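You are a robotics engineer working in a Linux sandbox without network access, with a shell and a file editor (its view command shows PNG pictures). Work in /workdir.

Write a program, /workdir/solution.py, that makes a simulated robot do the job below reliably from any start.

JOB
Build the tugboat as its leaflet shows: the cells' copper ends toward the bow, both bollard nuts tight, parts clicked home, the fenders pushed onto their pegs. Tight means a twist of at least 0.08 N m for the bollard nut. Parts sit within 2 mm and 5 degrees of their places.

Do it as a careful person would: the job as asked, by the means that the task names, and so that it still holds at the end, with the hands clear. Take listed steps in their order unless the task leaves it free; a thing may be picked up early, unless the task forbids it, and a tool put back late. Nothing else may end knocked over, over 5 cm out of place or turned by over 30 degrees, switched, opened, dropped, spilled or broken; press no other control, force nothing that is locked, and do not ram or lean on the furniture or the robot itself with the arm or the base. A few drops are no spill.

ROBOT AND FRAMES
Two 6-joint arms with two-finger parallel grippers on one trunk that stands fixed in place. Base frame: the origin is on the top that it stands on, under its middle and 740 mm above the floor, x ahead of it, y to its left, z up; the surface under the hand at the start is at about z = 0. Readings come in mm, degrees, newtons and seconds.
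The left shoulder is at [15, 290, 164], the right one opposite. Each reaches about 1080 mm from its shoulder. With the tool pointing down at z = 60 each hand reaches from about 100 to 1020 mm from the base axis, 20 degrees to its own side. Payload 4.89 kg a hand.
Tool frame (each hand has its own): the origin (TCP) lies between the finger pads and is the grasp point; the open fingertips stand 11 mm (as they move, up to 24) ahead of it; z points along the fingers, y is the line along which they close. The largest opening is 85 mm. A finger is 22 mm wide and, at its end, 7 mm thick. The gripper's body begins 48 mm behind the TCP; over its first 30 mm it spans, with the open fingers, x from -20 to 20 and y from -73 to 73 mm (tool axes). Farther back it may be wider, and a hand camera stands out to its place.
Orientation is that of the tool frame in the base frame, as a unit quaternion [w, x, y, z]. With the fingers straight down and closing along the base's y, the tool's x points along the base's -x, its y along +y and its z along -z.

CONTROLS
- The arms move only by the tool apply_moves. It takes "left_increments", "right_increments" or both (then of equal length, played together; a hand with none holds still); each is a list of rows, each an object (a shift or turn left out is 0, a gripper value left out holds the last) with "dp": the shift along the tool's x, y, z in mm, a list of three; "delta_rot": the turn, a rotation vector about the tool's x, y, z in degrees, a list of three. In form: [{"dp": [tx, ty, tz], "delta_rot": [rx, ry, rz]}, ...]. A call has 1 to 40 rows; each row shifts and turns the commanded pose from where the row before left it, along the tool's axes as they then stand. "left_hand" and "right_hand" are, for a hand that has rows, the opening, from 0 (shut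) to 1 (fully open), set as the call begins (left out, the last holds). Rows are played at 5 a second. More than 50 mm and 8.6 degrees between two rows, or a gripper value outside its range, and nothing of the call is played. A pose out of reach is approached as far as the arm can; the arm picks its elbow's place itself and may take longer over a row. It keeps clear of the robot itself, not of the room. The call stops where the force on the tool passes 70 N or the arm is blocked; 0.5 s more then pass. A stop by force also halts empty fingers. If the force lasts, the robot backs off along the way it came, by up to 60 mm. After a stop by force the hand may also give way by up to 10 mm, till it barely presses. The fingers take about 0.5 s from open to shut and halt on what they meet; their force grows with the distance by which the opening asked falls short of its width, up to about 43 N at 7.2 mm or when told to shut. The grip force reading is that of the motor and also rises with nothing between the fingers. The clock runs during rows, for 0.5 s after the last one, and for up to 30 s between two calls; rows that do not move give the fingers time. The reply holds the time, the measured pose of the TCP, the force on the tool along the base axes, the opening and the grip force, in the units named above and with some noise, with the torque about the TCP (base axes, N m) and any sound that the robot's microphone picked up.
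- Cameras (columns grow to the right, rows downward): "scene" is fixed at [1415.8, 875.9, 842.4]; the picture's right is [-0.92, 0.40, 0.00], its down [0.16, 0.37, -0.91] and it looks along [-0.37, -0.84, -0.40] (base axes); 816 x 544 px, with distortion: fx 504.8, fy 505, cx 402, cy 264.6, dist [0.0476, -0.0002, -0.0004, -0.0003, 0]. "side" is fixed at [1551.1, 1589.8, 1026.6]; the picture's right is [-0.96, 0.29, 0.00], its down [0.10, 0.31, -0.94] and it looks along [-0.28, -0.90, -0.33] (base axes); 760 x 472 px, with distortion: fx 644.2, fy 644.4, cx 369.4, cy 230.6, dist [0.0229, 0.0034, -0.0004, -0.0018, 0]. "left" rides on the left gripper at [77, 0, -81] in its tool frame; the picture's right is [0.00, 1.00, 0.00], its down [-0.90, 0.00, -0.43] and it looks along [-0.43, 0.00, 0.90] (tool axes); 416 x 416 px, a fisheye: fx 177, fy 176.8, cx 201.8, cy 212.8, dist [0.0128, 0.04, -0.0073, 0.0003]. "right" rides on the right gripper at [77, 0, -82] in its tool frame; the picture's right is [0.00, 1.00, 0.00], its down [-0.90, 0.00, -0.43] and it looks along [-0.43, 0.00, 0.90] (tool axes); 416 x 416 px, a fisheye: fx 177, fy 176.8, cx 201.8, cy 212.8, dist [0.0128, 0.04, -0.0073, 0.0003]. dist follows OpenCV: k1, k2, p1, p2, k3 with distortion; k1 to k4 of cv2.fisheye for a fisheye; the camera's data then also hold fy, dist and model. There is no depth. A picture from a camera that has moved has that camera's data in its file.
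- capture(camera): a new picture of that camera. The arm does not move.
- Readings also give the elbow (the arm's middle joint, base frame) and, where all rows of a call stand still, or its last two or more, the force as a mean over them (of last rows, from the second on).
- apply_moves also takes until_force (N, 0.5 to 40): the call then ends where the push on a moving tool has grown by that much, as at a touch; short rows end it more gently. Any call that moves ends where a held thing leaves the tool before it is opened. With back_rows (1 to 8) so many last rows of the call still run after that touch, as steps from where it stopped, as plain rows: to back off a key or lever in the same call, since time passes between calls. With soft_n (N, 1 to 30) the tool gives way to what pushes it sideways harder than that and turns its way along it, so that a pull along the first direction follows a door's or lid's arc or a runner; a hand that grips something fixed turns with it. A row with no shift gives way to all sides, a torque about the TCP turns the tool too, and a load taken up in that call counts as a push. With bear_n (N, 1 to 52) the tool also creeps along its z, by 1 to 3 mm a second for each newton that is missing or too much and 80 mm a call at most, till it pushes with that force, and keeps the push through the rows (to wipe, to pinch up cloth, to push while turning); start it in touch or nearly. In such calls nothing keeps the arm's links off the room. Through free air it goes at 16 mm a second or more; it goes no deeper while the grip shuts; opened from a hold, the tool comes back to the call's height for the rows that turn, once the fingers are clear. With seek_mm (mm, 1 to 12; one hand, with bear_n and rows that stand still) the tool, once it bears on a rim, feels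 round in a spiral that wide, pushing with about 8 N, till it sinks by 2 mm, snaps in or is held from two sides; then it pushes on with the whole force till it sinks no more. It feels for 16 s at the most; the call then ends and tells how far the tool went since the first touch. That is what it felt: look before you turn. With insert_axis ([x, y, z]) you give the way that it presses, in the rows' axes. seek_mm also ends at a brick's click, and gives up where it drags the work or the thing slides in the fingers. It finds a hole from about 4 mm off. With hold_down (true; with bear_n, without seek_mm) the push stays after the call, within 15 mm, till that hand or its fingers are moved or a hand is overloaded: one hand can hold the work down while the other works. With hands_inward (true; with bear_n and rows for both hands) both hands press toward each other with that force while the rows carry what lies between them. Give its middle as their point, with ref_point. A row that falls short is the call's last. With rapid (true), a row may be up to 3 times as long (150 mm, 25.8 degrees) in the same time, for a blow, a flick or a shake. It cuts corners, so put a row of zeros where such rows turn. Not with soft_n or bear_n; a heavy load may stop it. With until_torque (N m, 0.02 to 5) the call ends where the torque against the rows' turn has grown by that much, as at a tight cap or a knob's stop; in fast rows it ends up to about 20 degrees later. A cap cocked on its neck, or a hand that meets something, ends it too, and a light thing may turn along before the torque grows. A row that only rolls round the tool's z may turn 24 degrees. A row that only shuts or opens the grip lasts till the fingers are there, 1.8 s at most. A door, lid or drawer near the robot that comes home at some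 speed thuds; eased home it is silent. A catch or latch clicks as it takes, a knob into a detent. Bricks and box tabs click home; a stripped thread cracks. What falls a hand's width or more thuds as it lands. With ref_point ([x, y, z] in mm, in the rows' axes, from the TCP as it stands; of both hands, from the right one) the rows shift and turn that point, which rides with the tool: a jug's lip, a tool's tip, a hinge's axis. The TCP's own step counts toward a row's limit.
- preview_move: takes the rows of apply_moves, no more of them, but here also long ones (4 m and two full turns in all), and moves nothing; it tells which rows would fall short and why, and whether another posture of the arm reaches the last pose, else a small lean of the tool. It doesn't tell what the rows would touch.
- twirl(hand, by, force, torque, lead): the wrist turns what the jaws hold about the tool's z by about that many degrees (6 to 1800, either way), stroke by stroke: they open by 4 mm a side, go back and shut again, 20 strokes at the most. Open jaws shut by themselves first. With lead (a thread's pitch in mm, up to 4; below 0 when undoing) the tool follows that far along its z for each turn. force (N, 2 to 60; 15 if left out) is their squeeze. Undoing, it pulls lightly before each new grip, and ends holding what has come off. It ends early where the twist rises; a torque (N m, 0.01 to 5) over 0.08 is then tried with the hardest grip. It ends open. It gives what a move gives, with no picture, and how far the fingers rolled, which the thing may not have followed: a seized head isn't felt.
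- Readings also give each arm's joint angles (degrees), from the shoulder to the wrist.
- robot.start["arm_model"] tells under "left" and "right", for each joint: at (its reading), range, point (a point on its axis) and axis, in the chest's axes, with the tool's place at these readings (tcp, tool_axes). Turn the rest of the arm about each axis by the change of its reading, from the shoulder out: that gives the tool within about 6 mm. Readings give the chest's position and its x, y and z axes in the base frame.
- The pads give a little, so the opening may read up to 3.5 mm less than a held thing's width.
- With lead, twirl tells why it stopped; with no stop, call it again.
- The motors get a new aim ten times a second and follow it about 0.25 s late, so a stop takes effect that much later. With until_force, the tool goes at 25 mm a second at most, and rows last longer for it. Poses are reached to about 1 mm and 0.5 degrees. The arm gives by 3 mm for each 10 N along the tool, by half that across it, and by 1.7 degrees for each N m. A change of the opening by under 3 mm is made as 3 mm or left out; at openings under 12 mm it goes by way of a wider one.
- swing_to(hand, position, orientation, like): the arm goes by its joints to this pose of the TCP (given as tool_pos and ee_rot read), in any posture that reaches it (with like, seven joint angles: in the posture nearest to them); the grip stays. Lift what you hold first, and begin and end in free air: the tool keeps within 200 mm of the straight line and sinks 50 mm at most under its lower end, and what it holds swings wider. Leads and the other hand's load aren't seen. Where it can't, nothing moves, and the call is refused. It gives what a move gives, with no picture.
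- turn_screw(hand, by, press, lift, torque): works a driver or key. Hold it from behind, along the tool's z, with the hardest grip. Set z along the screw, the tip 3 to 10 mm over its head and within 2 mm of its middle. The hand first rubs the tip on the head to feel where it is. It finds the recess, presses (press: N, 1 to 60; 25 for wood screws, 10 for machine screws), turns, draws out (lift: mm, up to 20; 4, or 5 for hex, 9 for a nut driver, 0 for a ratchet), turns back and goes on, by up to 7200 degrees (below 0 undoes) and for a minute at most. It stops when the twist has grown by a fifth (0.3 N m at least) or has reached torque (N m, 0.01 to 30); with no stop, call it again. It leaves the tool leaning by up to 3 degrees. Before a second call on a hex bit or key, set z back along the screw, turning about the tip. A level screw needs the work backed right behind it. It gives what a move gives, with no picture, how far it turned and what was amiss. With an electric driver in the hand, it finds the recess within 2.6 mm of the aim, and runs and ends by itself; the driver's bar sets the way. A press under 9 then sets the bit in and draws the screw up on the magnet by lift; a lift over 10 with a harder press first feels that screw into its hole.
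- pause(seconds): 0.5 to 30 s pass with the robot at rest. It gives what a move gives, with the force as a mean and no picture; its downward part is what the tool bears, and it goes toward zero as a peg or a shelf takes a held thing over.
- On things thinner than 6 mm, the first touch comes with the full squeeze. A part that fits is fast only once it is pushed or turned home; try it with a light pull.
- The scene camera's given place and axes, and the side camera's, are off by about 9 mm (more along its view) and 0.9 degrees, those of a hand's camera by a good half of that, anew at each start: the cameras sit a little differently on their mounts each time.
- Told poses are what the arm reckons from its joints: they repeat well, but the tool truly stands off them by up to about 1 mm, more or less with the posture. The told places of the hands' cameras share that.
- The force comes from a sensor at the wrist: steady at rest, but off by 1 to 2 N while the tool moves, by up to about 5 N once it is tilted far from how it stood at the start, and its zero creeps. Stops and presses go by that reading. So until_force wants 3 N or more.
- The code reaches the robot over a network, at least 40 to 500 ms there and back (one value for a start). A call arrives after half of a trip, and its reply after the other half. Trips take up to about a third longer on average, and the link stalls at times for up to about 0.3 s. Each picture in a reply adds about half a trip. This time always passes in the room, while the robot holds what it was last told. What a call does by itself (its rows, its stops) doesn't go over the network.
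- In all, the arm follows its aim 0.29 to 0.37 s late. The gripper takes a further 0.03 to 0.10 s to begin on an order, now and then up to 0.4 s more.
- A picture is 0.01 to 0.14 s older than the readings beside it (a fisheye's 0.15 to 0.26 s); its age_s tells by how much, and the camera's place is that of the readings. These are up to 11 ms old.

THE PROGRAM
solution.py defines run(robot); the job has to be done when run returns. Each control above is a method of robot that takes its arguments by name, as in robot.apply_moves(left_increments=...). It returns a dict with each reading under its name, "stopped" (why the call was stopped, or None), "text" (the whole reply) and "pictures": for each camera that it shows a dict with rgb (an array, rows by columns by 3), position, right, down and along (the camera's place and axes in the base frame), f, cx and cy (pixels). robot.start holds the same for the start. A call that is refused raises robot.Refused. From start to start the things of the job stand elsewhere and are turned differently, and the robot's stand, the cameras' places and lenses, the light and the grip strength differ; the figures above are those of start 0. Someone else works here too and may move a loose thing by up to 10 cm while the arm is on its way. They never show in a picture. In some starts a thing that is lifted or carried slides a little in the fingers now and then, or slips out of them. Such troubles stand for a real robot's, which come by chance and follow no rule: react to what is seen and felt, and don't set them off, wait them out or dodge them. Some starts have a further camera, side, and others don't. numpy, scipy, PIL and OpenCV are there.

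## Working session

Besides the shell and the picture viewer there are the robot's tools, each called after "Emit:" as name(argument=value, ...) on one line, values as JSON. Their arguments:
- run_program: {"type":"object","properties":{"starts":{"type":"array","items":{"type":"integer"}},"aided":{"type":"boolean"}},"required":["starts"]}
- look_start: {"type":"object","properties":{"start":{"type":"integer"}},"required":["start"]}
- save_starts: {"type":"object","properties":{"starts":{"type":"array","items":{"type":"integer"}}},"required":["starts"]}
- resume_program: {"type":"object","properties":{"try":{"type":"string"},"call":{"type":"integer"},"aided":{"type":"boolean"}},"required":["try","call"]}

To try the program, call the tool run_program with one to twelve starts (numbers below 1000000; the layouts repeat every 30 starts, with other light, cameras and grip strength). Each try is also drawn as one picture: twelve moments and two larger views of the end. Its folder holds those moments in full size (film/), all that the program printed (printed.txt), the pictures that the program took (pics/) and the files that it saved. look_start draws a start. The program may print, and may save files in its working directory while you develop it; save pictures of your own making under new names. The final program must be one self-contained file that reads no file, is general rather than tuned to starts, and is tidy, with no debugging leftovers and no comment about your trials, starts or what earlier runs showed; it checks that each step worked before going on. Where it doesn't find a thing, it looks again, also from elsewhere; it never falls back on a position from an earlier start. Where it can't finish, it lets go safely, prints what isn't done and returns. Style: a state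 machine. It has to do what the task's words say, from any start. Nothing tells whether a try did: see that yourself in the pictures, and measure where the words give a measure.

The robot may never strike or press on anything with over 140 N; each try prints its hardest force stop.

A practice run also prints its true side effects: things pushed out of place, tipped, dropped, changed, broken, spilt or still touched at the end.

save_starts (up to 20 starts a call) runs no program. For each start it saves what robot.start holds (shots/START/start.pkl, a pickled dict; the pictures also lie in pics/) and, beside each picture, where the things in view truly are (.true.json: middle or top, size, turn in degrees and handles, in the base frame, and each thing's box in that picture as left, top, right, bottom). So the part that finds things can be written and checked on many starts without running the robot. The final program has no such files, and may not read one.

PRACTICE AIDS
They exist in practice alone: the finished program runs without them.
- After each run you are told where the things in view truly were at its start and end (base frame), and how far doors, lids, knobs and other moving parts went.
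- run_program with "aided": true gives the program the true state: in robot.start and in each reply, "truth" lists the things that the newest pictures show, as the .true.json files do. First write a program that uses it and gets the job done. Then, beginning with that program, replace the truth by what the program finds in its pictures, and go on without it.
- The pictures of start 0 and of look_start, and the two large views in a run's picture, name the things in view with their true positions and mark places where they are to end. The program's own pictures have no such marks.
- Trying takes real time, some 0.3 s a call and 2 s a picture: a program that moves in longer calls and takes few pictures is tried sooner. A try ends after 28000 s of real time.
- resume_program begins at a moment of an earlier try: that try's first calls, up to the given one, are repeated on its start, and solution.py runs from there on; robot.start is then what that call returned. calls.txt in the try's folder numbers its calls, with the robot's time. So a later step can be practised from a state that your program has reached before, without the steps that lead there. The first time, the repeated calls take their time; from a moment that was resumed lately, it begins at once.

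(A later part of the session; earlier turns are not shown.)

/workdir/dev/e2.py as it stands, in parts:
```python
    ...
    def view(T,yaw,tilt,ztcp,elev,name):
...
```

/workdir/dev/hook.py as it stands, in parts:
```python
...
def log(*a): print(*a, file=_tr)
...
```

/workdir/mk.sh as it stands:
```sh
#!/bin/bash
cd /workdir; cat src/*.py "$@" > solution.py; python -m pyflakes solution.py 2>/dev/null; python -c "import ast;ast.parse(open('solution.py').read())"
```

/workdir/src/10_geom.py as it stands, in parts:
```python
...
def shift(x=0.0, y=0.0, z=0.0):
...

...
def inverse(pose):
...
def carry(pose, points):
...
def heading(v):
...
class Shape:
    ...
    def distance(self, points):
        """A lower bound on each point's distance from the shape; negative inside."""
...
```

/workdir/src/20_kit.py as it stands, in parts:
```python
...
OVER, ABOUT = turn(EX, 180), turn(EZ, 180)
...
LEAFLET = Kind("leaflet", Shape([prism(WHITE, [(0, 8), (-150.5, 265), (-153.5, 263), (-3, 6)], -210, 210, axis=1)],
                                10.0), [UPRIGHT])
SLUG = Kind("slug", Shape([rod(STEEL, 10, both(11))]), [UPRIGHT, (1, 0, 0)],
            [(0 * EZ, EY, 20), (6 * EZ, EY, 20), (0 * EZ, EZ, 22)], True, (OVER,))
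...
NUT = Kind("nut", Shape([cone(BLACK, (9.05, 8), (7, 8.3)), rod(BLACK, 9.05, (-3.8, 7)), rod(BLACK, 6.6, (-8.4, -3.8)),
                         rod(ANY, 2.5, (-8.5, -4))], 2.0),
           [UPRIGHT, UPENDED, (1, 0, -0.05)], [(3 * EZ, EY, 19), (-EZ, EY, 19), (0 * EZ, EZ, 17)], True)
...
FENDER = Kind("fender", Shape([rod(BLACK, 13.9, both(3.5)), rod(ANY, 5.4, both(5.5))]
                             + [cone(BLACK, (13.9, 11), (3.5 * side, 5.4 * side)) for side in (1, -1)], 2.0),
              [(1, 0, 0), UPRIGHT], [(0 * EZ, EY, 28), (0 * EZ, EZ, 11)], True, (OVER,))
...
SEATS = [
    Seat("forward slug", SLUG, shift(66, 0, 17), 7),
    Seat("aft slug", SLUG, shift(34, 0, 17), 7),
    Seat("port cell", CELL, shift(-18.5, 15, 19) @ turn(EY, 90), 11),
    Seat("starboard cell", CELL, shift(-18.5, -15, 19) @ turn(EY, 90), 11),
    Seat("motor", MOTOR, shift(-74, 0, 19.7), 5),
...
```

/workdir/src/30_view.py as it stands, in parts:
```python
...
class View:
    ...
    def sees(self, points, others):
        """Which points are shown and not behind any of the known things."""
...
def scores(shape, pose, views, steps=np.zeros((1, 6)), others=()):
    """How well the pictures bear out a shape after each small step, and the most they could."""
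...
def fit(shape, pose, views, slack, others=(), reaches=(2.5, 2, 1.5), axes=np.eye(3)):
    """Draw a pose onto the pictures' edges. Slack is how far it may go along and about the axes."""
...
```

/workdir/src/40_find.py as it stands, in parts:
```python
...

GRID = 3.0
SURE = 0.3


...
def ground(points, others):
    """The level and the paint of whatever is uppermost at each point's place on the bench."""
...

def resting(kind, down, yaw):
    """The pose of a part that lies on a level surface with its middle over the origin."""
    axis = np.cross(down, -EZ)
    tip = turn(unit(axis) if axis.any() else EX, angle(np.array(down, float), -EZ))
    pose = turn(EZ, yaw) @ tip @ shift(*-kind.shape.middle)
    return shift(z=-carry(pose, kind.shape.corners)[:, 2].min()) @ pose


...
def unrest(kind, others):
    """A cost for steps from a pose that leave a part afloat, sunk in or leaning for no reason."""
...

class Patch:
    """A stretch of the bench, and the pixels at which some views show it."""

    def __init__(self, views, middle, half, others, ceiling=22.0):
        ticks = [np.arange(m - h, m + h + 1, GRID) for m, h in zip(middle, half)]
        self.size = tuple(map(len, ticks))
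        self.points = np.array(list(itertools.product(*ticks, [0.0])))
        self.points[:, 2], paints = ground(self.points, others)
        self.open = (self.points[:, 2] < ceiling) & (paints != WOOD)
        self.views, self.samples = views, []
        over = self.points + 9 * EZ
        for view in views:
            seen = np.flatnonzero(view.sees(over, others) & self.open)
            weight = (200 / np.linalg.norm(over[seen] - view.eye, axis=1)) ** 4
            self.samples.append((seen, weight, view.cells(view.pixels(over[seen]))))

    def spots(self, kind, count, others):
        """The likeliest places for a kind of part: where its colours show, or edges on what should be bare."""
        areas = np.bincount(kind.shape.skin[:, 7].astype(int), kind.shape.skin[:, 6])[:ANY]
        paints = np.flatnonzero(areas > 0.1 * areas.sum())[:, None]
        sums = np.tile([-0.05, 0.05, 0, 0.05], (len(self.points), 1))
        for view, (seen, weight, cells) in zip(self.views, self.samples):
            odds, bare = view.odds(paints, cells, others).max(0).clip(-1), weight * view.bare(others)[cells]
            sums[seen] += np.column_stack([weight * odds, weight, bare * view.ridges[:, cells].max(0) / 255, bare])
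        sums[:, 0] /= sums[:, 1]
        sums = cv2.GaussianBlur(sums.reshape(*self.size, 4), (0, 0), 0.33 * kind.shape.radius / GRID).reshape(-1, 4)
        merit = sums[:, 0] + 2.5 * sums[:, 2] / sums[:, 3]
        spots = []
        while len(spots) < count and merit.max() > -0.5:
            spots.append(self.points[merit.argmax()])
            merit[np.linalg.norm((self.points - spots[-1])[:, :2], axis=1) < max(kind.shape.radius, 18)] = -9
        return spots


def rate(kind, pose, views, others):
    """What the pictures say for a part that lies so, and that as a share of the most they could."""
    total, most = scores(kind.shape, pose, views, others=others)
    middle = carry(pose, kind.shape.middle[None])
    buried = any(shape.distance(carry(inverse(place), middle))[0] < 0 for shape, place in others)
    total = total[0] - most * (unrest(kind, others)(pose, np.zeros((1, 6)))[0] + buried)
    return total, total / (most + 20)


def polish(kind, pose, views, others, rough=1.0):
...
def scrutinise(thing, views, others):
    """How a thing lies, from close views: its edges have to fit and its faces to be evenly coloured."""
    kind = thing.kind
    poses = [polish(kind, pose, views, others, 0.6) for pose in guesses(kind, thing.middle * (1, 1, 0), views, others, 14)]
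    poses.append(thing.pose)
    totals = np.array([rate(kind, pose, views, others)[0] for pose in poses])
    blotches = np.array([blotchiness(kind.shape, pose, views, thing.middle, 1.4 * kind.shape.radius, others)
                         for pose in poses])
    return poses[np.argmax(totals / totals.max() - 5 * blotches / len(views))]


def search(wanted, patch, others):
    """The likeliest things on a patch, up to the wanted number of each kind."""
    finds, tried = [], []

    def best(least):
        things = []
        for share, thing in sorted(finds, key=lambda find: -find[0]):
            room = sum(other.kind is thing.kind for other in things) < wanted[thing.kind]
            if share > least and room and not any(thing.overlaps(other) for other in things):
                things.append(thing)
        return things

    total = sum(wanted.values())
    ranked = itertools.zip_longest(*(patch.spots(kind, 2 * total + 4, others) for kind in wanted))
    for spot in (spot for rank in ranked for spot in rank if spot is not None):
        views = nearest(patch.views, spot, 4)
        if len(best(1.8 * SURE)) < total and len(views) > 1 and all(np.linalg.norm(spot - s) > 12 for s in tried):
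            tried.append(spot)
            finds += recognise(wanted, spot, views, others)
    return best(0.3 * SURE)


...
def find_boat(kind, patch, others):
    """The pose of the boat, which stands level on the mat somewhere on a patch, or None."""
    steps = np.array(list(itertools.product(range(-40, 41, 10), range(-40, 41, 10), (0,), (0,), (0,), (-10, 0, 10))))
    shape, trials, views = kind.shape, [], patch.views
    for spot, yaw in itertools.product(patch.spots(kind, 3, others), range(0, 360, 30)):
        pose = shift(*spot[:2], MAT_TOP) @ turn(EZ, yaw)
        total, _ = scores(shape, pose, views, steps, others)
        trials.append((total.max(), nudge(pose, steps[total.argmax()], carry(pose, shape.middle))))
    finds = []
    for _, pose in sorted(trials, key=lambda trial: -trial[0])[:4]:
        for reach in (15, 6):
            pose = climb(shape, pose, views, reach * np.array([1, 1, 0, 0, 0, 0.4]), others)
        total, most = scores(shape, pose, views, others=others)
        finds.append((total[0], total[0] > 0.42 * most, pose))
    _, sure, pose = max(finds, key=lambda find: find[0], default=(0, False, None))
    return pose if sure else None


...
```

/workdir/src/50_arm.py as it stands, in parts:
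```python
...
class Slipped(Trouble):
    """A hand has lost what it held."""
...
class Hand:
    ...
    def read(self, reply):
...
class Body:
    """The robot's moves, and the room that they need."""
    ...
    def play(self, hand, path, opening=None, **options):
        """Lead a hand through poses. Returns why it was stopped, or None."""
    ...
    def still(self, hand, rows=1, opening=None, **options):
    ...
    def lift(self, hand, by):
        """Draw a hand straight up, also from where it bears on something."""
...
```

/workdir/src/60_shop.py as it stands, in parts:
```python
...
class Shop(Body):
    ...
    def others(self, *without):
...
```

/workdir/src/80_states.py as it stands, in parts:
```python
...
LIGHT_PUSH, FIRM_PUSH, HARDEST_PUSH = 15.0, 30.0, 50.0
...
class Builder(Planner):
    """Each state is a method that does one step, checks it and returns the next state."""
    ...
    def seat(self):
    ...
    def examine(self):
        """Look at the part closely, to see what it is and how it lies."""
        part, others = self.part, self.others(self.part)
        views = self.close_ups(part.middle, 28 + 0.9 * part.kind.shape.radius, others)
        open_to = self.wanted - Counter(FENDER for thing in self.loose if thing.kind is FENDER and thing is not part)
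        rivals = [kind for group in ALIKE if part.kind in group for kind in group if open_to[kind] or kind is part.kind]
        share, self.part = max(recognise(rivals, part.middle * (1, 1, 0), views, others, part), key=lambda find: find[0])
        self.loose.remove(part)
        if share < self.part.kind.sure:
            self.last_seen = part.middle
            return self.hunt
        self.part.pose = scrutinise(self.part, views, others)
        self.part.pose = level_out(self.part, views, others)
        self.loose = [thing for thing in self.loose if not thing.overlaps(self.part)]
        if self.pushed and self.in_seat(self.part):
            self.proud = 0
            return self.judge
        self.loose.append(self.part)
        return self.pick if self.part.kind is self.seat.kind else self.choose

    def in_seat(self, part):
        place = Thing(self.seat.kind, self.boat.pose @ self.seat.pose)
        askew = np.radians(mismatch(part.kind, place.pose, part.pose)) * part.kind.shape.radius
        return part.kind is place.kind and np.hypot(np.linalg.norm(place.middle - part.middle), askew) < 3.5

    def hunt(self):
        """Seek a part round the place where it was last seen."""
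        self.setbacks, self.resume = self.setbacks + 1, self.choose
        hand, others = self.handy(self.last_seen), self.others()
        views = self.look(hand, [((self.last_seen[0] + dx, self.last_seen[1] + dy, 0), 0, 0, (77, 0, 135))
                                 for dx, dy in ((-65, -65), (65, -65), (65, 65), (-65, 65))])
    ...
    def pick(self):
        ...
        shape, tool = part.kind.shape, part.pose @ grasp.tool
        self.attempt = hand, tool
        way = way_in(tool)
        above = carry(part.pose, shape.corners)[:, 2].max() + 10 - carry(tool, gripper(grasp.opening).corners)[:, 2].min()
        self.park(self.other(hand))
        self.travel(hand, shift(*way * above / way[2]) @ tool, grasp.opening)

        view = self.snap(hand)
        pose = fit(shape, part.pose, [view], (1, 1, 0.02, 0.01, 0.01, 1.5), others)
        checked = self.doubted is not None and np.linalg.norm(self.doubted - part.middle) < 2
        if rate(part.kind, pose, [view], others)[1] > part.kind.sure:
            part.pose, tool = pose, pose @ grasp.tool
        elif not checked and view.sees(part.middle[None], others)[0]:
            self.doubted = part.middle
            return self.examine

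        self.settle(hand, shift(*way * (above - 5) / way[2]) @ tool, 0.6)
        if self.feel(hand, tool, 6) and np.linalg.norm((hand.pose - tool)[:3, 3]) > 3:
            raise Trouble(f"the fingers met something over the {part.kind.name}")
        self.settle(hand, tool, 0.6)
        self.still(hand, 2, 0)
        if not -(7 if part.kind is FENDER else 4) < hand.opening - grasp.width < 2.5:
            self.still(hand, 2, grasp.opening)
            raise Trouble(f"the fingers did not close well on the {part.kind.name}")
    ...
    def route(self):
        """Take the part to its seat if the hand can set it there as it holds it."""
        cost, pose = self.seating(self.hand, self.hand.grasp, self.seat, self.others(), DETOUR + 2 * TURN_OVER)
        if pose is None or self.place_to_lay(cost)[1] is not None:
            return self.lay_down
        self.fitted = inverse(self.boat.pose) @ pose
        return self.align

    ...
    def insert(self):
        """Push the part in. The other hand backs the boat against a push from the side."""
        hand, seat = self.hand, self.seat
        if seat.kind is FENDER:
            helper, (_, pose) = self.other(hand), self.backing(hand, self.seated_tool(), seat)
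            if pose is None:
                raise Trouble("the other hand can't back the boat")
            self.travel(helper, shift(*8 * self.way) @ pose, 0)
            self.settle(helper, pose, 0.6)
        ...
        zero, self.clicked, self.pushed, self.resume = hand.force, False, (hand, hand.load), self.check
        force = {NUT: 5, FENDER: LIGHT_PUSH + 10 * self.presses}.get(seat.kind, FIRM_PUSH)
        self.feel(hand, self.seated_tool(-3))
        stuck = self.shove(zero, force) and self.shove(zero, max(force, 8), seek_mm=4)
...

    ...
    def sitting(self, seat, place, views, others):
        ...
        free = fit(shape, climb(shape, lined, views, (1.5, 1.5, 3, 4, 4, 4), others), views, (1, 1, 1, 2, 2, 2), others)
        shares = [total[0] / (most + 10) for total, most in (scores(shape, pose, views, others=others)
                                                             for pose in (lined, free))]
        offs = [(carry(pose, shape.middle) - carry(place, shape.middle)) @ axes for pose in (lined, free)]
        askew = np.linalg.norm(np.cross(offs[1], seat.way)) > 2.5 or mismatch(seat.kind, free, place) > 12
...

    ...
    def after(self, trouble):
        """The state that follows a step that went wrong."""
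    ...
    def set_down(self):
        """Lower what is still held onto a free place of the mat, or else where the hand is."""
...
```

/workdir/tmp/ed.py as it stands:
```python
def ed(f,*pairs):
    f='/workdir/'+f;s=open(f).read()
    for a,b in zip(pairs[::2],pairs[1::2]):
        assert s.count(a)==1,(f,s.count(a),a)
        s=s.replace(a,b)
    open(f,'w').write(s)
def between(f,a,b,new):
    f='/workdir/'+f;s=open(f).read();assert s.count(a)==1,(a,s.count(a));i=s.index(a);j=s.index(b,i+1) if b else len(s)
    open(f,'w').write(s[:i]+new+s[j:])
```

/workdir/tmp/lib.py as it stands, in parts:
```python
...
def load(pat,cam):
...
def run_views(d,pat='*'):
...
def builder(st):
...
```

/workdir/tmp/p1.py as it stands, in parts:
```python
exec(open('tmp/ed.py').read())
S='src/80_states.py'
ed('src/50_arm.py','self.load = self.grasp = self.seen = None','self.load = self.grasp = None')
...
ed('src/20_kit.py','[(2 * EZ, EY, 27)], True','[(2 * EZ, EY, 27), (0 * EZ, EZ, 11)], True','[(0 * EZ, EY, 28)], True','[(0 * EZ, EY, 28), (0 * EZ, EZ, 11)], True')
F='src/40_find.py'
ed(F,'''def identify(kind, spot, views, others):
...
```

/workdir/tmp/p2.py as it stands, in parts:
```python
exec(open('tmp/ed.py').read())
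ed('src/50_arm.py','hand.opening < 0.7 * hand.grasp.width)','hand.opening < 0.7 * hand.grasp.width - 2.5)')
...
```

```bash
cd /workdir; export OMP_NUM_THREADS=1 OPENBLAS_NUM_THREADS=1; cat dev/e7.py; cat dev/plan.txt; cat > tmp/p3.py <<'E'
exec(open('tmp/ed.py').read())
ed('src/40_find.py','''GRID = 3.0
SURE = 0.3
''','''GRID, SPOTS = 3.0, 24
SURE = 0.3
''','''def resting(kind, down, yaw):''','''def end_for_end(kind, pose):
    """A pose turned half round about the part's middle, in which it may look much the same."""
    middle = kind.shape.middle
    return pose @ shift(*middle) @ (OVER if kind.round else ABOUT) @ shift(*-middle)


def resting(kind, down, yaw):''',
'''        self.open = (self.points[:, 2] < ceiling) & (paints != WOOD)
''','''        self.open = (self.points[:, 2] < ceiling) & (paints != WOOD) & ~by_leaflet(self.points, others, 8)
''','''class Patch:''','''def by_leaflet(points, others, margin=0.0):
    """Which points are over or under the leaflet, whose print is easily taken for a part."""
    near = np.zeros(len(points), bool)
    for x, y, _ in (carry(inverse(pose), points).T for shape, pose in others if shape is LEAFLET.shape):
        near |= (x < margin) & (abs(y) < 210 + margin)
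    return near


class Patch:''',
'''    def spots(self, kind, count, others):''','''    def spots(self, kind, others, count=SPOTS):''',
'''    buried = any(shape.distance(carry(inverse(place), middle))[0] < 0 for shape, place in others)
    total = total[0] - most * (unrest(kind, others)(pose, np.zeros((1, 6)))[0] + buried)
''','''    buried = any(shape.distance(carry(inverse(place), middle))[0] < 0 for shape, place in others)
    total = total[0] - most * (unrest(kind, others)(pose, np.zeros((1, 6)))[0] + buried + by_leaflet(middle, others)[0])
''','''    poses.append(thing.pose)
''','''    poses.append(thing.pose)
    best = max(poses, key=lambda pose: rate(kind, pose, views, others)[0])
    poses.append(polish(kind, end_for_end(kind, best), views, others, 0.6))
''','''patch.spots(kind, 2 * total + 4, others)''','''patch.spots(kind, others)''',
'''patch.spots(kind, 3, others)''','''patch.spots(kind, others, 3)''')
ed('src/80_states.py','''        self.loose.remove(part)
        if share < self.part.kind.sure:
            self.last_seen = part.middle
            return self.hunt
''','''        self.loose.remove(part)
        if share < self.part.kind.sure * (0.4 if self.doubts(self.part, 8) else 1):
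            self.last_seen, self.doubted = part.middle, self.part.middle
            return self.hunt
''','''        self.loose.append(self.part)
        return self.pick if self.part.kind is self.seat.kind else self.choose

''','''        self.loose.append(self.part)
        if self.part.kind is not self.seat.kind:
            return self.choose
        if np.linalg.norm(self.part.middle - part.middle) > 25:
            self.setbacks += 1
            return self.examine
        return self.pick

    def doubts(self, part, within):
        """Whether a find at this place has been doubted once already."""
        return self.doubted is not None and np.linalg.norm(self.doubted - part.middle) < within

''','''        pose = fit(shape, part.pose, [view], (1, 1, 0.02, 0.01, 0.01, 1.5), others)
        checked = self.doubted is not None and np.linalg.norm(self.doubted - part.middle) < 2
        if rate(part.kind, pose, [view], others)[1] > part.kind.sure:
            part.pose, tool = pose, pose @ grasp.tool
        elif not checked and view.sees(part.middle[None], others)[0]:
            self.doubted = part.middle
            return self.examine
''','''        pose, turned = (fit(shape, pose, [view], (1, 1, 0.02, 0.01, 0.01, 1.5), others)
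                        for pose in (part.pose, end_for_end(part.kind, part.pose)))
        share, rival = (rate(part.kind, pose, [view], others)[1] for pose in (pose, turned))
        doubtful = share < part.kind.sure or rival > share + 0.02 and not part.kind.round
        if doubtful and not self.doubts(part, 2) and view.sees(part.middle[None], others)[0]:
            self.doubted = part.middle
            return self.examine
        if share > part.kind.sure:
            part.pose, tool = pose, pose @ grasp.tool
''','''        force = {NUT: 5, FENDER: LIGHT_PUSH + 10 * self.presses}.get(seat.kind, FIRM_PUSH)
''','''        force = {NUT: 5, SLUG: 5, FENDER: LIGHT_PUSH + 10 * self.presses}.get(seat.kind, FIRM_PUSH)
''','''        shares = [total[0] / (most + 10) for total, most in (scores(shape, pose, views, others=others)
                                                             for pose in (lined, free))]
''','''        turned = fit(shape, end_for_end(seat.kind, free), views, (1, 1, 1, 2, 2, 2), others)
        shares = [total[0] / (most + 10) for total, most in (scores(shape, pose, views, others=others)
                                                             for pose in (lined, free, turned))]
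        if shares.pop() > shares[1] + 0.04 and not (seat.kind.round or seat.kind.twins):
            return None, turned
''')
E
python tmp/p3.py; ./mk.sh dev/hook.py; grep -n "self.report" dev/hook.py | cut -c1-80
```

```text
_S = int(os.getcwd().split('start')[-1])
_PLAN = eval(open('/workdir/dev/plan.txt').read())
_order = _PLAN.get(_S, _PLAN.get('*'))
if _order:
    _all = list(SEATS); SEATS[:] = [_all[i] for i in _order] + [s for i, s in enumerate(_all) if i not in _order]
    _ch = Builder.choose
    def choose(self): return None if self.done == len(_order) else _ch(self)
    Builder.choose = choose
MOST_SETBACKS = _PLAN.get('most', MOST_SETBACKS)
{'*': None}89:            if name == 'align': info = info.split(' ry')[0] + ' slip %.2f/%.2
92:            s = SEATS[done]; t = _true(s.kind, (self.boat.pose @ s.pose)[:3, 
```

```bash
cd /workdir; export OMP_NUM_THREADS=1 OPENBLAS_NUM_THREADS=1; python - <<'E'
exec(open('tmp/ed.py').read())
ed('src/80_states.py','''        pose, turned = (fit(shape, pose, [view], (1, 1, 0.02, 0.01, 0.01, 1.5), others)
                        for pose in (part.pose, end_for_end(part.kind, part.pose)))
        share, rival = (rate(part.kind, pose, [view], others)[1] for pose in (pose, turned))
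''','''        pose, turned = (fit(shape, guess, [view], (1, 1, 0.02, 0.01, 0.01, 1.5), others)
                        for guess in (part.pose, end_for_end(part.kind, part.pose)))
        share, rival = (rate(part.kind, guess, [view], others)[1] for guess in (pose, turned))
''')
E
cat > tmp/t12.py <<'E'
exec(open('tmp/lib.py').read())
# replay a state offline on stored views: t12.py RUN STATE FIRSTVIEW NVIEWS [code]
d,state,i,n=sys.argv[1],sys.argv[2],int(sys.argv[3]),int(sys.argv[4])
V=[run_views(d,f'{k:03d}*')[0] for k in range(i,i+n)];p=builder(V[0].state);k=p.seat.kind
p.close_ups=lambda *a,**kw:V;p.look=lambda *a,**kw:V;p.hand=p.right
aim=np.mean([carry(v.tool,(5,0,45)) for v in V],axis=0)
c=[t for t in p.loose if t.kind is k];p.part=min(c,key=lambda t:np.linalg.norm(t.middle-aim)) if c else None
if len(sys.argv)>5: exec(sys.argv[5])
t0=time.process_time();nx=getattr(p,state)()
tr=[t for t in V[0].truth or [] if t['name'].endswith(k.name)]
print(d,[v.name for v in V][0],'->',nx.__name__,'cpu %.0f'%(time.process_time()-t0),p.part and (p.part.kind.name,p.part.middle.round(1),'yaw %.0f'%heading(p.part.pose[:2,0]),p.part.pose[2,:3].round(2),'share %.2f'%rate(p.part.kind,p.part.pose,V,p.others(p.part))[1]),'proud',p.proud,'TRUE',[(t['centre'],t['yaw'],t['tilt']) for t in tr])
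E
( timeout 250 python tmp/t12.py 026_start35 hunt 90 4 'p.last_seen=np.array([461,-82,40.])'; timeout 250 python tmp/t12.py 026_start50 hunt 57 4 'p.last_seen=np.array([459,25,30.])' ) > tmp/o1.txt 2>&1 &
timeout 250 python tmp/t12.py 026_start50 examine 54 3 'p.doubted=np.array([459,25,30.])'; timeout 250 python tmp/t12.py 026_start31 examine 113 3;  timeout 250 python tmp/t12.py 026_start31 check 119 2; timeout 250 python tmp/t12.py 026_start44 check 138 2; wait; cat tmp/o1.txt; cat tmp/bench.py
```

```text
026_start50 v054_r_examine -> pick cpu 4 ('slug', array([459.1,  25.6,  29.7]), 'yaw 83', array([0.17, 0.09, 0.98]), 'share 0.10') proud 0 TRUE [([461.0, 27.0, 30.0], 172.0, 23), ([462.0, 61.0, 26.0], -43.0, 0)]
026_start31 v113_l_examine -> examine cpu 6 ('cabin', array([366.2, 205.2,  26.5]), 'yaw 121', array([-0.1 , -0.04,  0.99]), 'share 0.65') proud 0 TRUE [([366.0, 205.0, 26.0], 121.0, 8)]
026_start31 v119_r_check -> judge cpu 1 ('cabin', array([ 466.2, -108.4,   74.6]), 'yaw -98', array([ 0., -0.,  1.]), 'share 0.52') proud None TRUE [([466.0, -108.0, 75.0], -97.0, 0)]
026_start44 v138_l_check -> judge cpu 1 ('cabin', array([466.9,  12.5,  74.1]), 'yaw 90', array([-0., -0.,  1.]), 'share 0.44') proud -0.8509615302327962 TRUE [([467.0, 12.0, 75.0], 90.0, 0)]
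026_start35 v090_r_hunt -> examine cpu 21 ('motor', array([461.1, -85.3,  31.5]), 'yaw 89', array([ 0.11, -0.01,  0.99]), 'share 0.52') proud 0 TRUE [([460.0, -85.0, 31.0], 89.0, 7)]
026_start50 v057_r_hunt -> examine cpu 9 ('slug', array([460.9,  25.1,  27.9]), 'yaw -4', array([0.09, 0.12, 0.99]), 'share 0.21') proud 0 TRUE [([461.0, 27.0, 30.0], 172.0, 23), ([462.0, 61.0, 26.0], -43.0, 0)]
exec(open('tmp/lib.py').read())
for d in sys.argv[1:]:
    fs=sorted(glob.glob(f'runs/{d}/v*.pkl'));i0=next(i for i,f in enumerate(fs) if 'survey' in f);i1=i0
    while i1<len(fs) and 'survey' in fs[i1] and i1-i0<18: i1+=1
    V=[run_views(d,os.path.basename(f)[1:4]+'*')[0] for f in fs[i0:i1]]
    if not V[0].truth: continue
    p=builder(V[0].state);mat=p.fixtures[WORKMAT].pose;others=p.others(*p.loose);t0=time.process_time()
    T={}
    for v in V:
        for t in v.truth:
            k=[k for k in KN if t['name'].endswith(k)]
            if k and k[0] not in('mat','bench','leaflet') and not any(a==k[0] and np.linalg.norm(np.subtract(b,t['centre']))<8 for a,b in T): T[k[0],tuple(t['centre'])]=1
    found=take_stock(p.wanted,Patch(V,mat[:2,3]+(10,0),(200,480),others),mat,others)
    miss=[(a,b) for a,b in T if not any(f.kind.name==a and np.linalg.norm(f.middle-b)<10 for f in found)]
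    odd=[(f.kind.name,f.middle.round().tolist()) for f in found if any(a==f.kind.name for a,b in T) and not any(a==f.kind.name and np.linalg.norm(f.middle-b)<10 for a,b in T)]
    sh=[(f.kind.name[:4],round(rate(f.kind,f.pose,nearest(V,f.middle,4),others+[g.placed for g in found if g is not f])[1],2)) for f in found]
    print(d,len(found),f'{time.process_time()-t0:.0f}s miss',miss,'odd',odd,'low',[f'{a}{b}' for a,b in sh if b<0.36],flush=True)
```

```bash
cd /workdir; export OMP_NUM_THREADS=1 OPENBLAS_NUM_THREADS=1; python - <<'E'
exec(open('tmp/ed.py').read())
ed('src/80_states.py','''        self.loose.remove(part)
        self.lift(hand, 25)
        return self.route
''','''        self.loose.remove(part)
        self.lift(hand, 25)
        return self.lay_down if doubtful and ground(part.middle[None], [self.boat.placed])[0] else self.route
''')
E
cat > dev/e9.py <<'E'

import random
_S = int(os.getcwd().split('start')[-1])
_PLAN = eval(open('/workdir/dev/plan.txt').read())
_want = _PLAN.get(_S, _PLAN.get('*'))
_all = list(SEATS); _order = [i for i in _want]
SEATS[:] = [_all[i] for i in _order] + [s for i, s in enumerate(_all) if i not in _order]
_left = {_all[i]: n for i, n in _want.items()}
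_NEEDS = {5: range(6, 15), 9: range(10, 15), 10: [12], 11: [13, 14], 13: [14]}
_rng = random.Random(_S); _res = []
_go = Body.go
def _drop_go(self, hand, path, opening=None):
    if hand.load and _state[0] in ('align', 'lay_down') and _left.get(self.seat, 0) > 0:
        for i in range(len(path)):
            if _rng.random() < 0.085:
                _left[self.seat] -= 1
                if i: self.play(hand, path[:i])
                load, hand.load = hand.load, None
                self.play(hand, (path[i:] + path[-1:] * 2)[:3], hand.opening + 9)
                self.still(hand, 2, 0); hand.load = load; self.setbacks = 0
                log(f'  DROP {load.kind.name} at {carry(hand.pose, load.middle)} boat frame {carry(inverse(self.boat.pose) @ hand.pose, load.middle)}'); _res.append('d')
                raise Slipped('let go for a test')
    return _go(self, hand, path, opening)
Body.go = _drop_go
def _tight(self):
    self.lift(self.hand, 30); return self.tick_off
_tight.__name__ = 'tighten'
Builder.tighten = _tight
def run(robot):
    b = Builder(robot); state = b.wake
    while state:
        if state.__name__ == 'choose' and (not b.todo or b.seat not in _left): break
        if b.setbacks > 13:
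            log(f'  GAVEUP {b.seat.name}'); _res.append(f' GAVEUP:{b.seat.name} ')
            try: b.set_down()
            except (Trouble, robot.Refused): b.hand.load = None
            for s in [b.seat] + [_all[i] for i in _NEEDS.get(_all.index(b.seat), [])]:
                if s in b.todo: b.todo.remove(s); SEATS.remove(s); b.todo.append(s); SEATS.append(s); _left.pop(s, None)
            b.setbacks, b.shunned, b.pushed, b.hindered, b.resume, state = 0, [], None, False, b.choose, b.choose
            continue
        try: state = state()
        except (Trouble, robot.Refused) as t: state = b.after(t)
    for state in (b.set_down, b.put_leaflet_back, b.withdraw):
        try: state()
        except (Trouble, robot.Refused) as t: print('not done', state.__name__, t)
    print(''.join(_res))
E
python - <<'E'
A={0:3,1:3,2:3,3:3,4:3,5:2}
C={5:0,6:2,7:1,8:2,9:1,10:2,11:2,12:2,13:2,14:2,15:1,17:1}
p={s:A for s in (60,62,64,66)};p['*']=C
open('/workdir/dev/plan.txt','w').write(repr(p))
E
./mk.sh dev/hook.py dev/e9.py
(timeout 280 python tmp/bench.py 026_start35 026_start56 026_start44 > tmp/o1.txt 2>&1 &); timeout 280 python tmp/bench.py 025_start44 022_start45 021_start21; sleep 5; cat tmp/o1.txt
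```

```text
025_start44 19 77s miss [] odd [] low ['slug0.27']
022_start45 19 90s miss [('deck', (560.0, -60.0, 26.0))] odd [('deck', [560.0, -86.0, 26.0])] low ['slug0.34', 'moto0.19']
021_start21 19 70s miss [] odd [] low ['slug0.35']
026_start35 19 76s miss [] odd [] low []
026_start56 19 80s miss [] odd [] low []
026_start44 19 84s miss [] odd [] low ['slug0.25']
```

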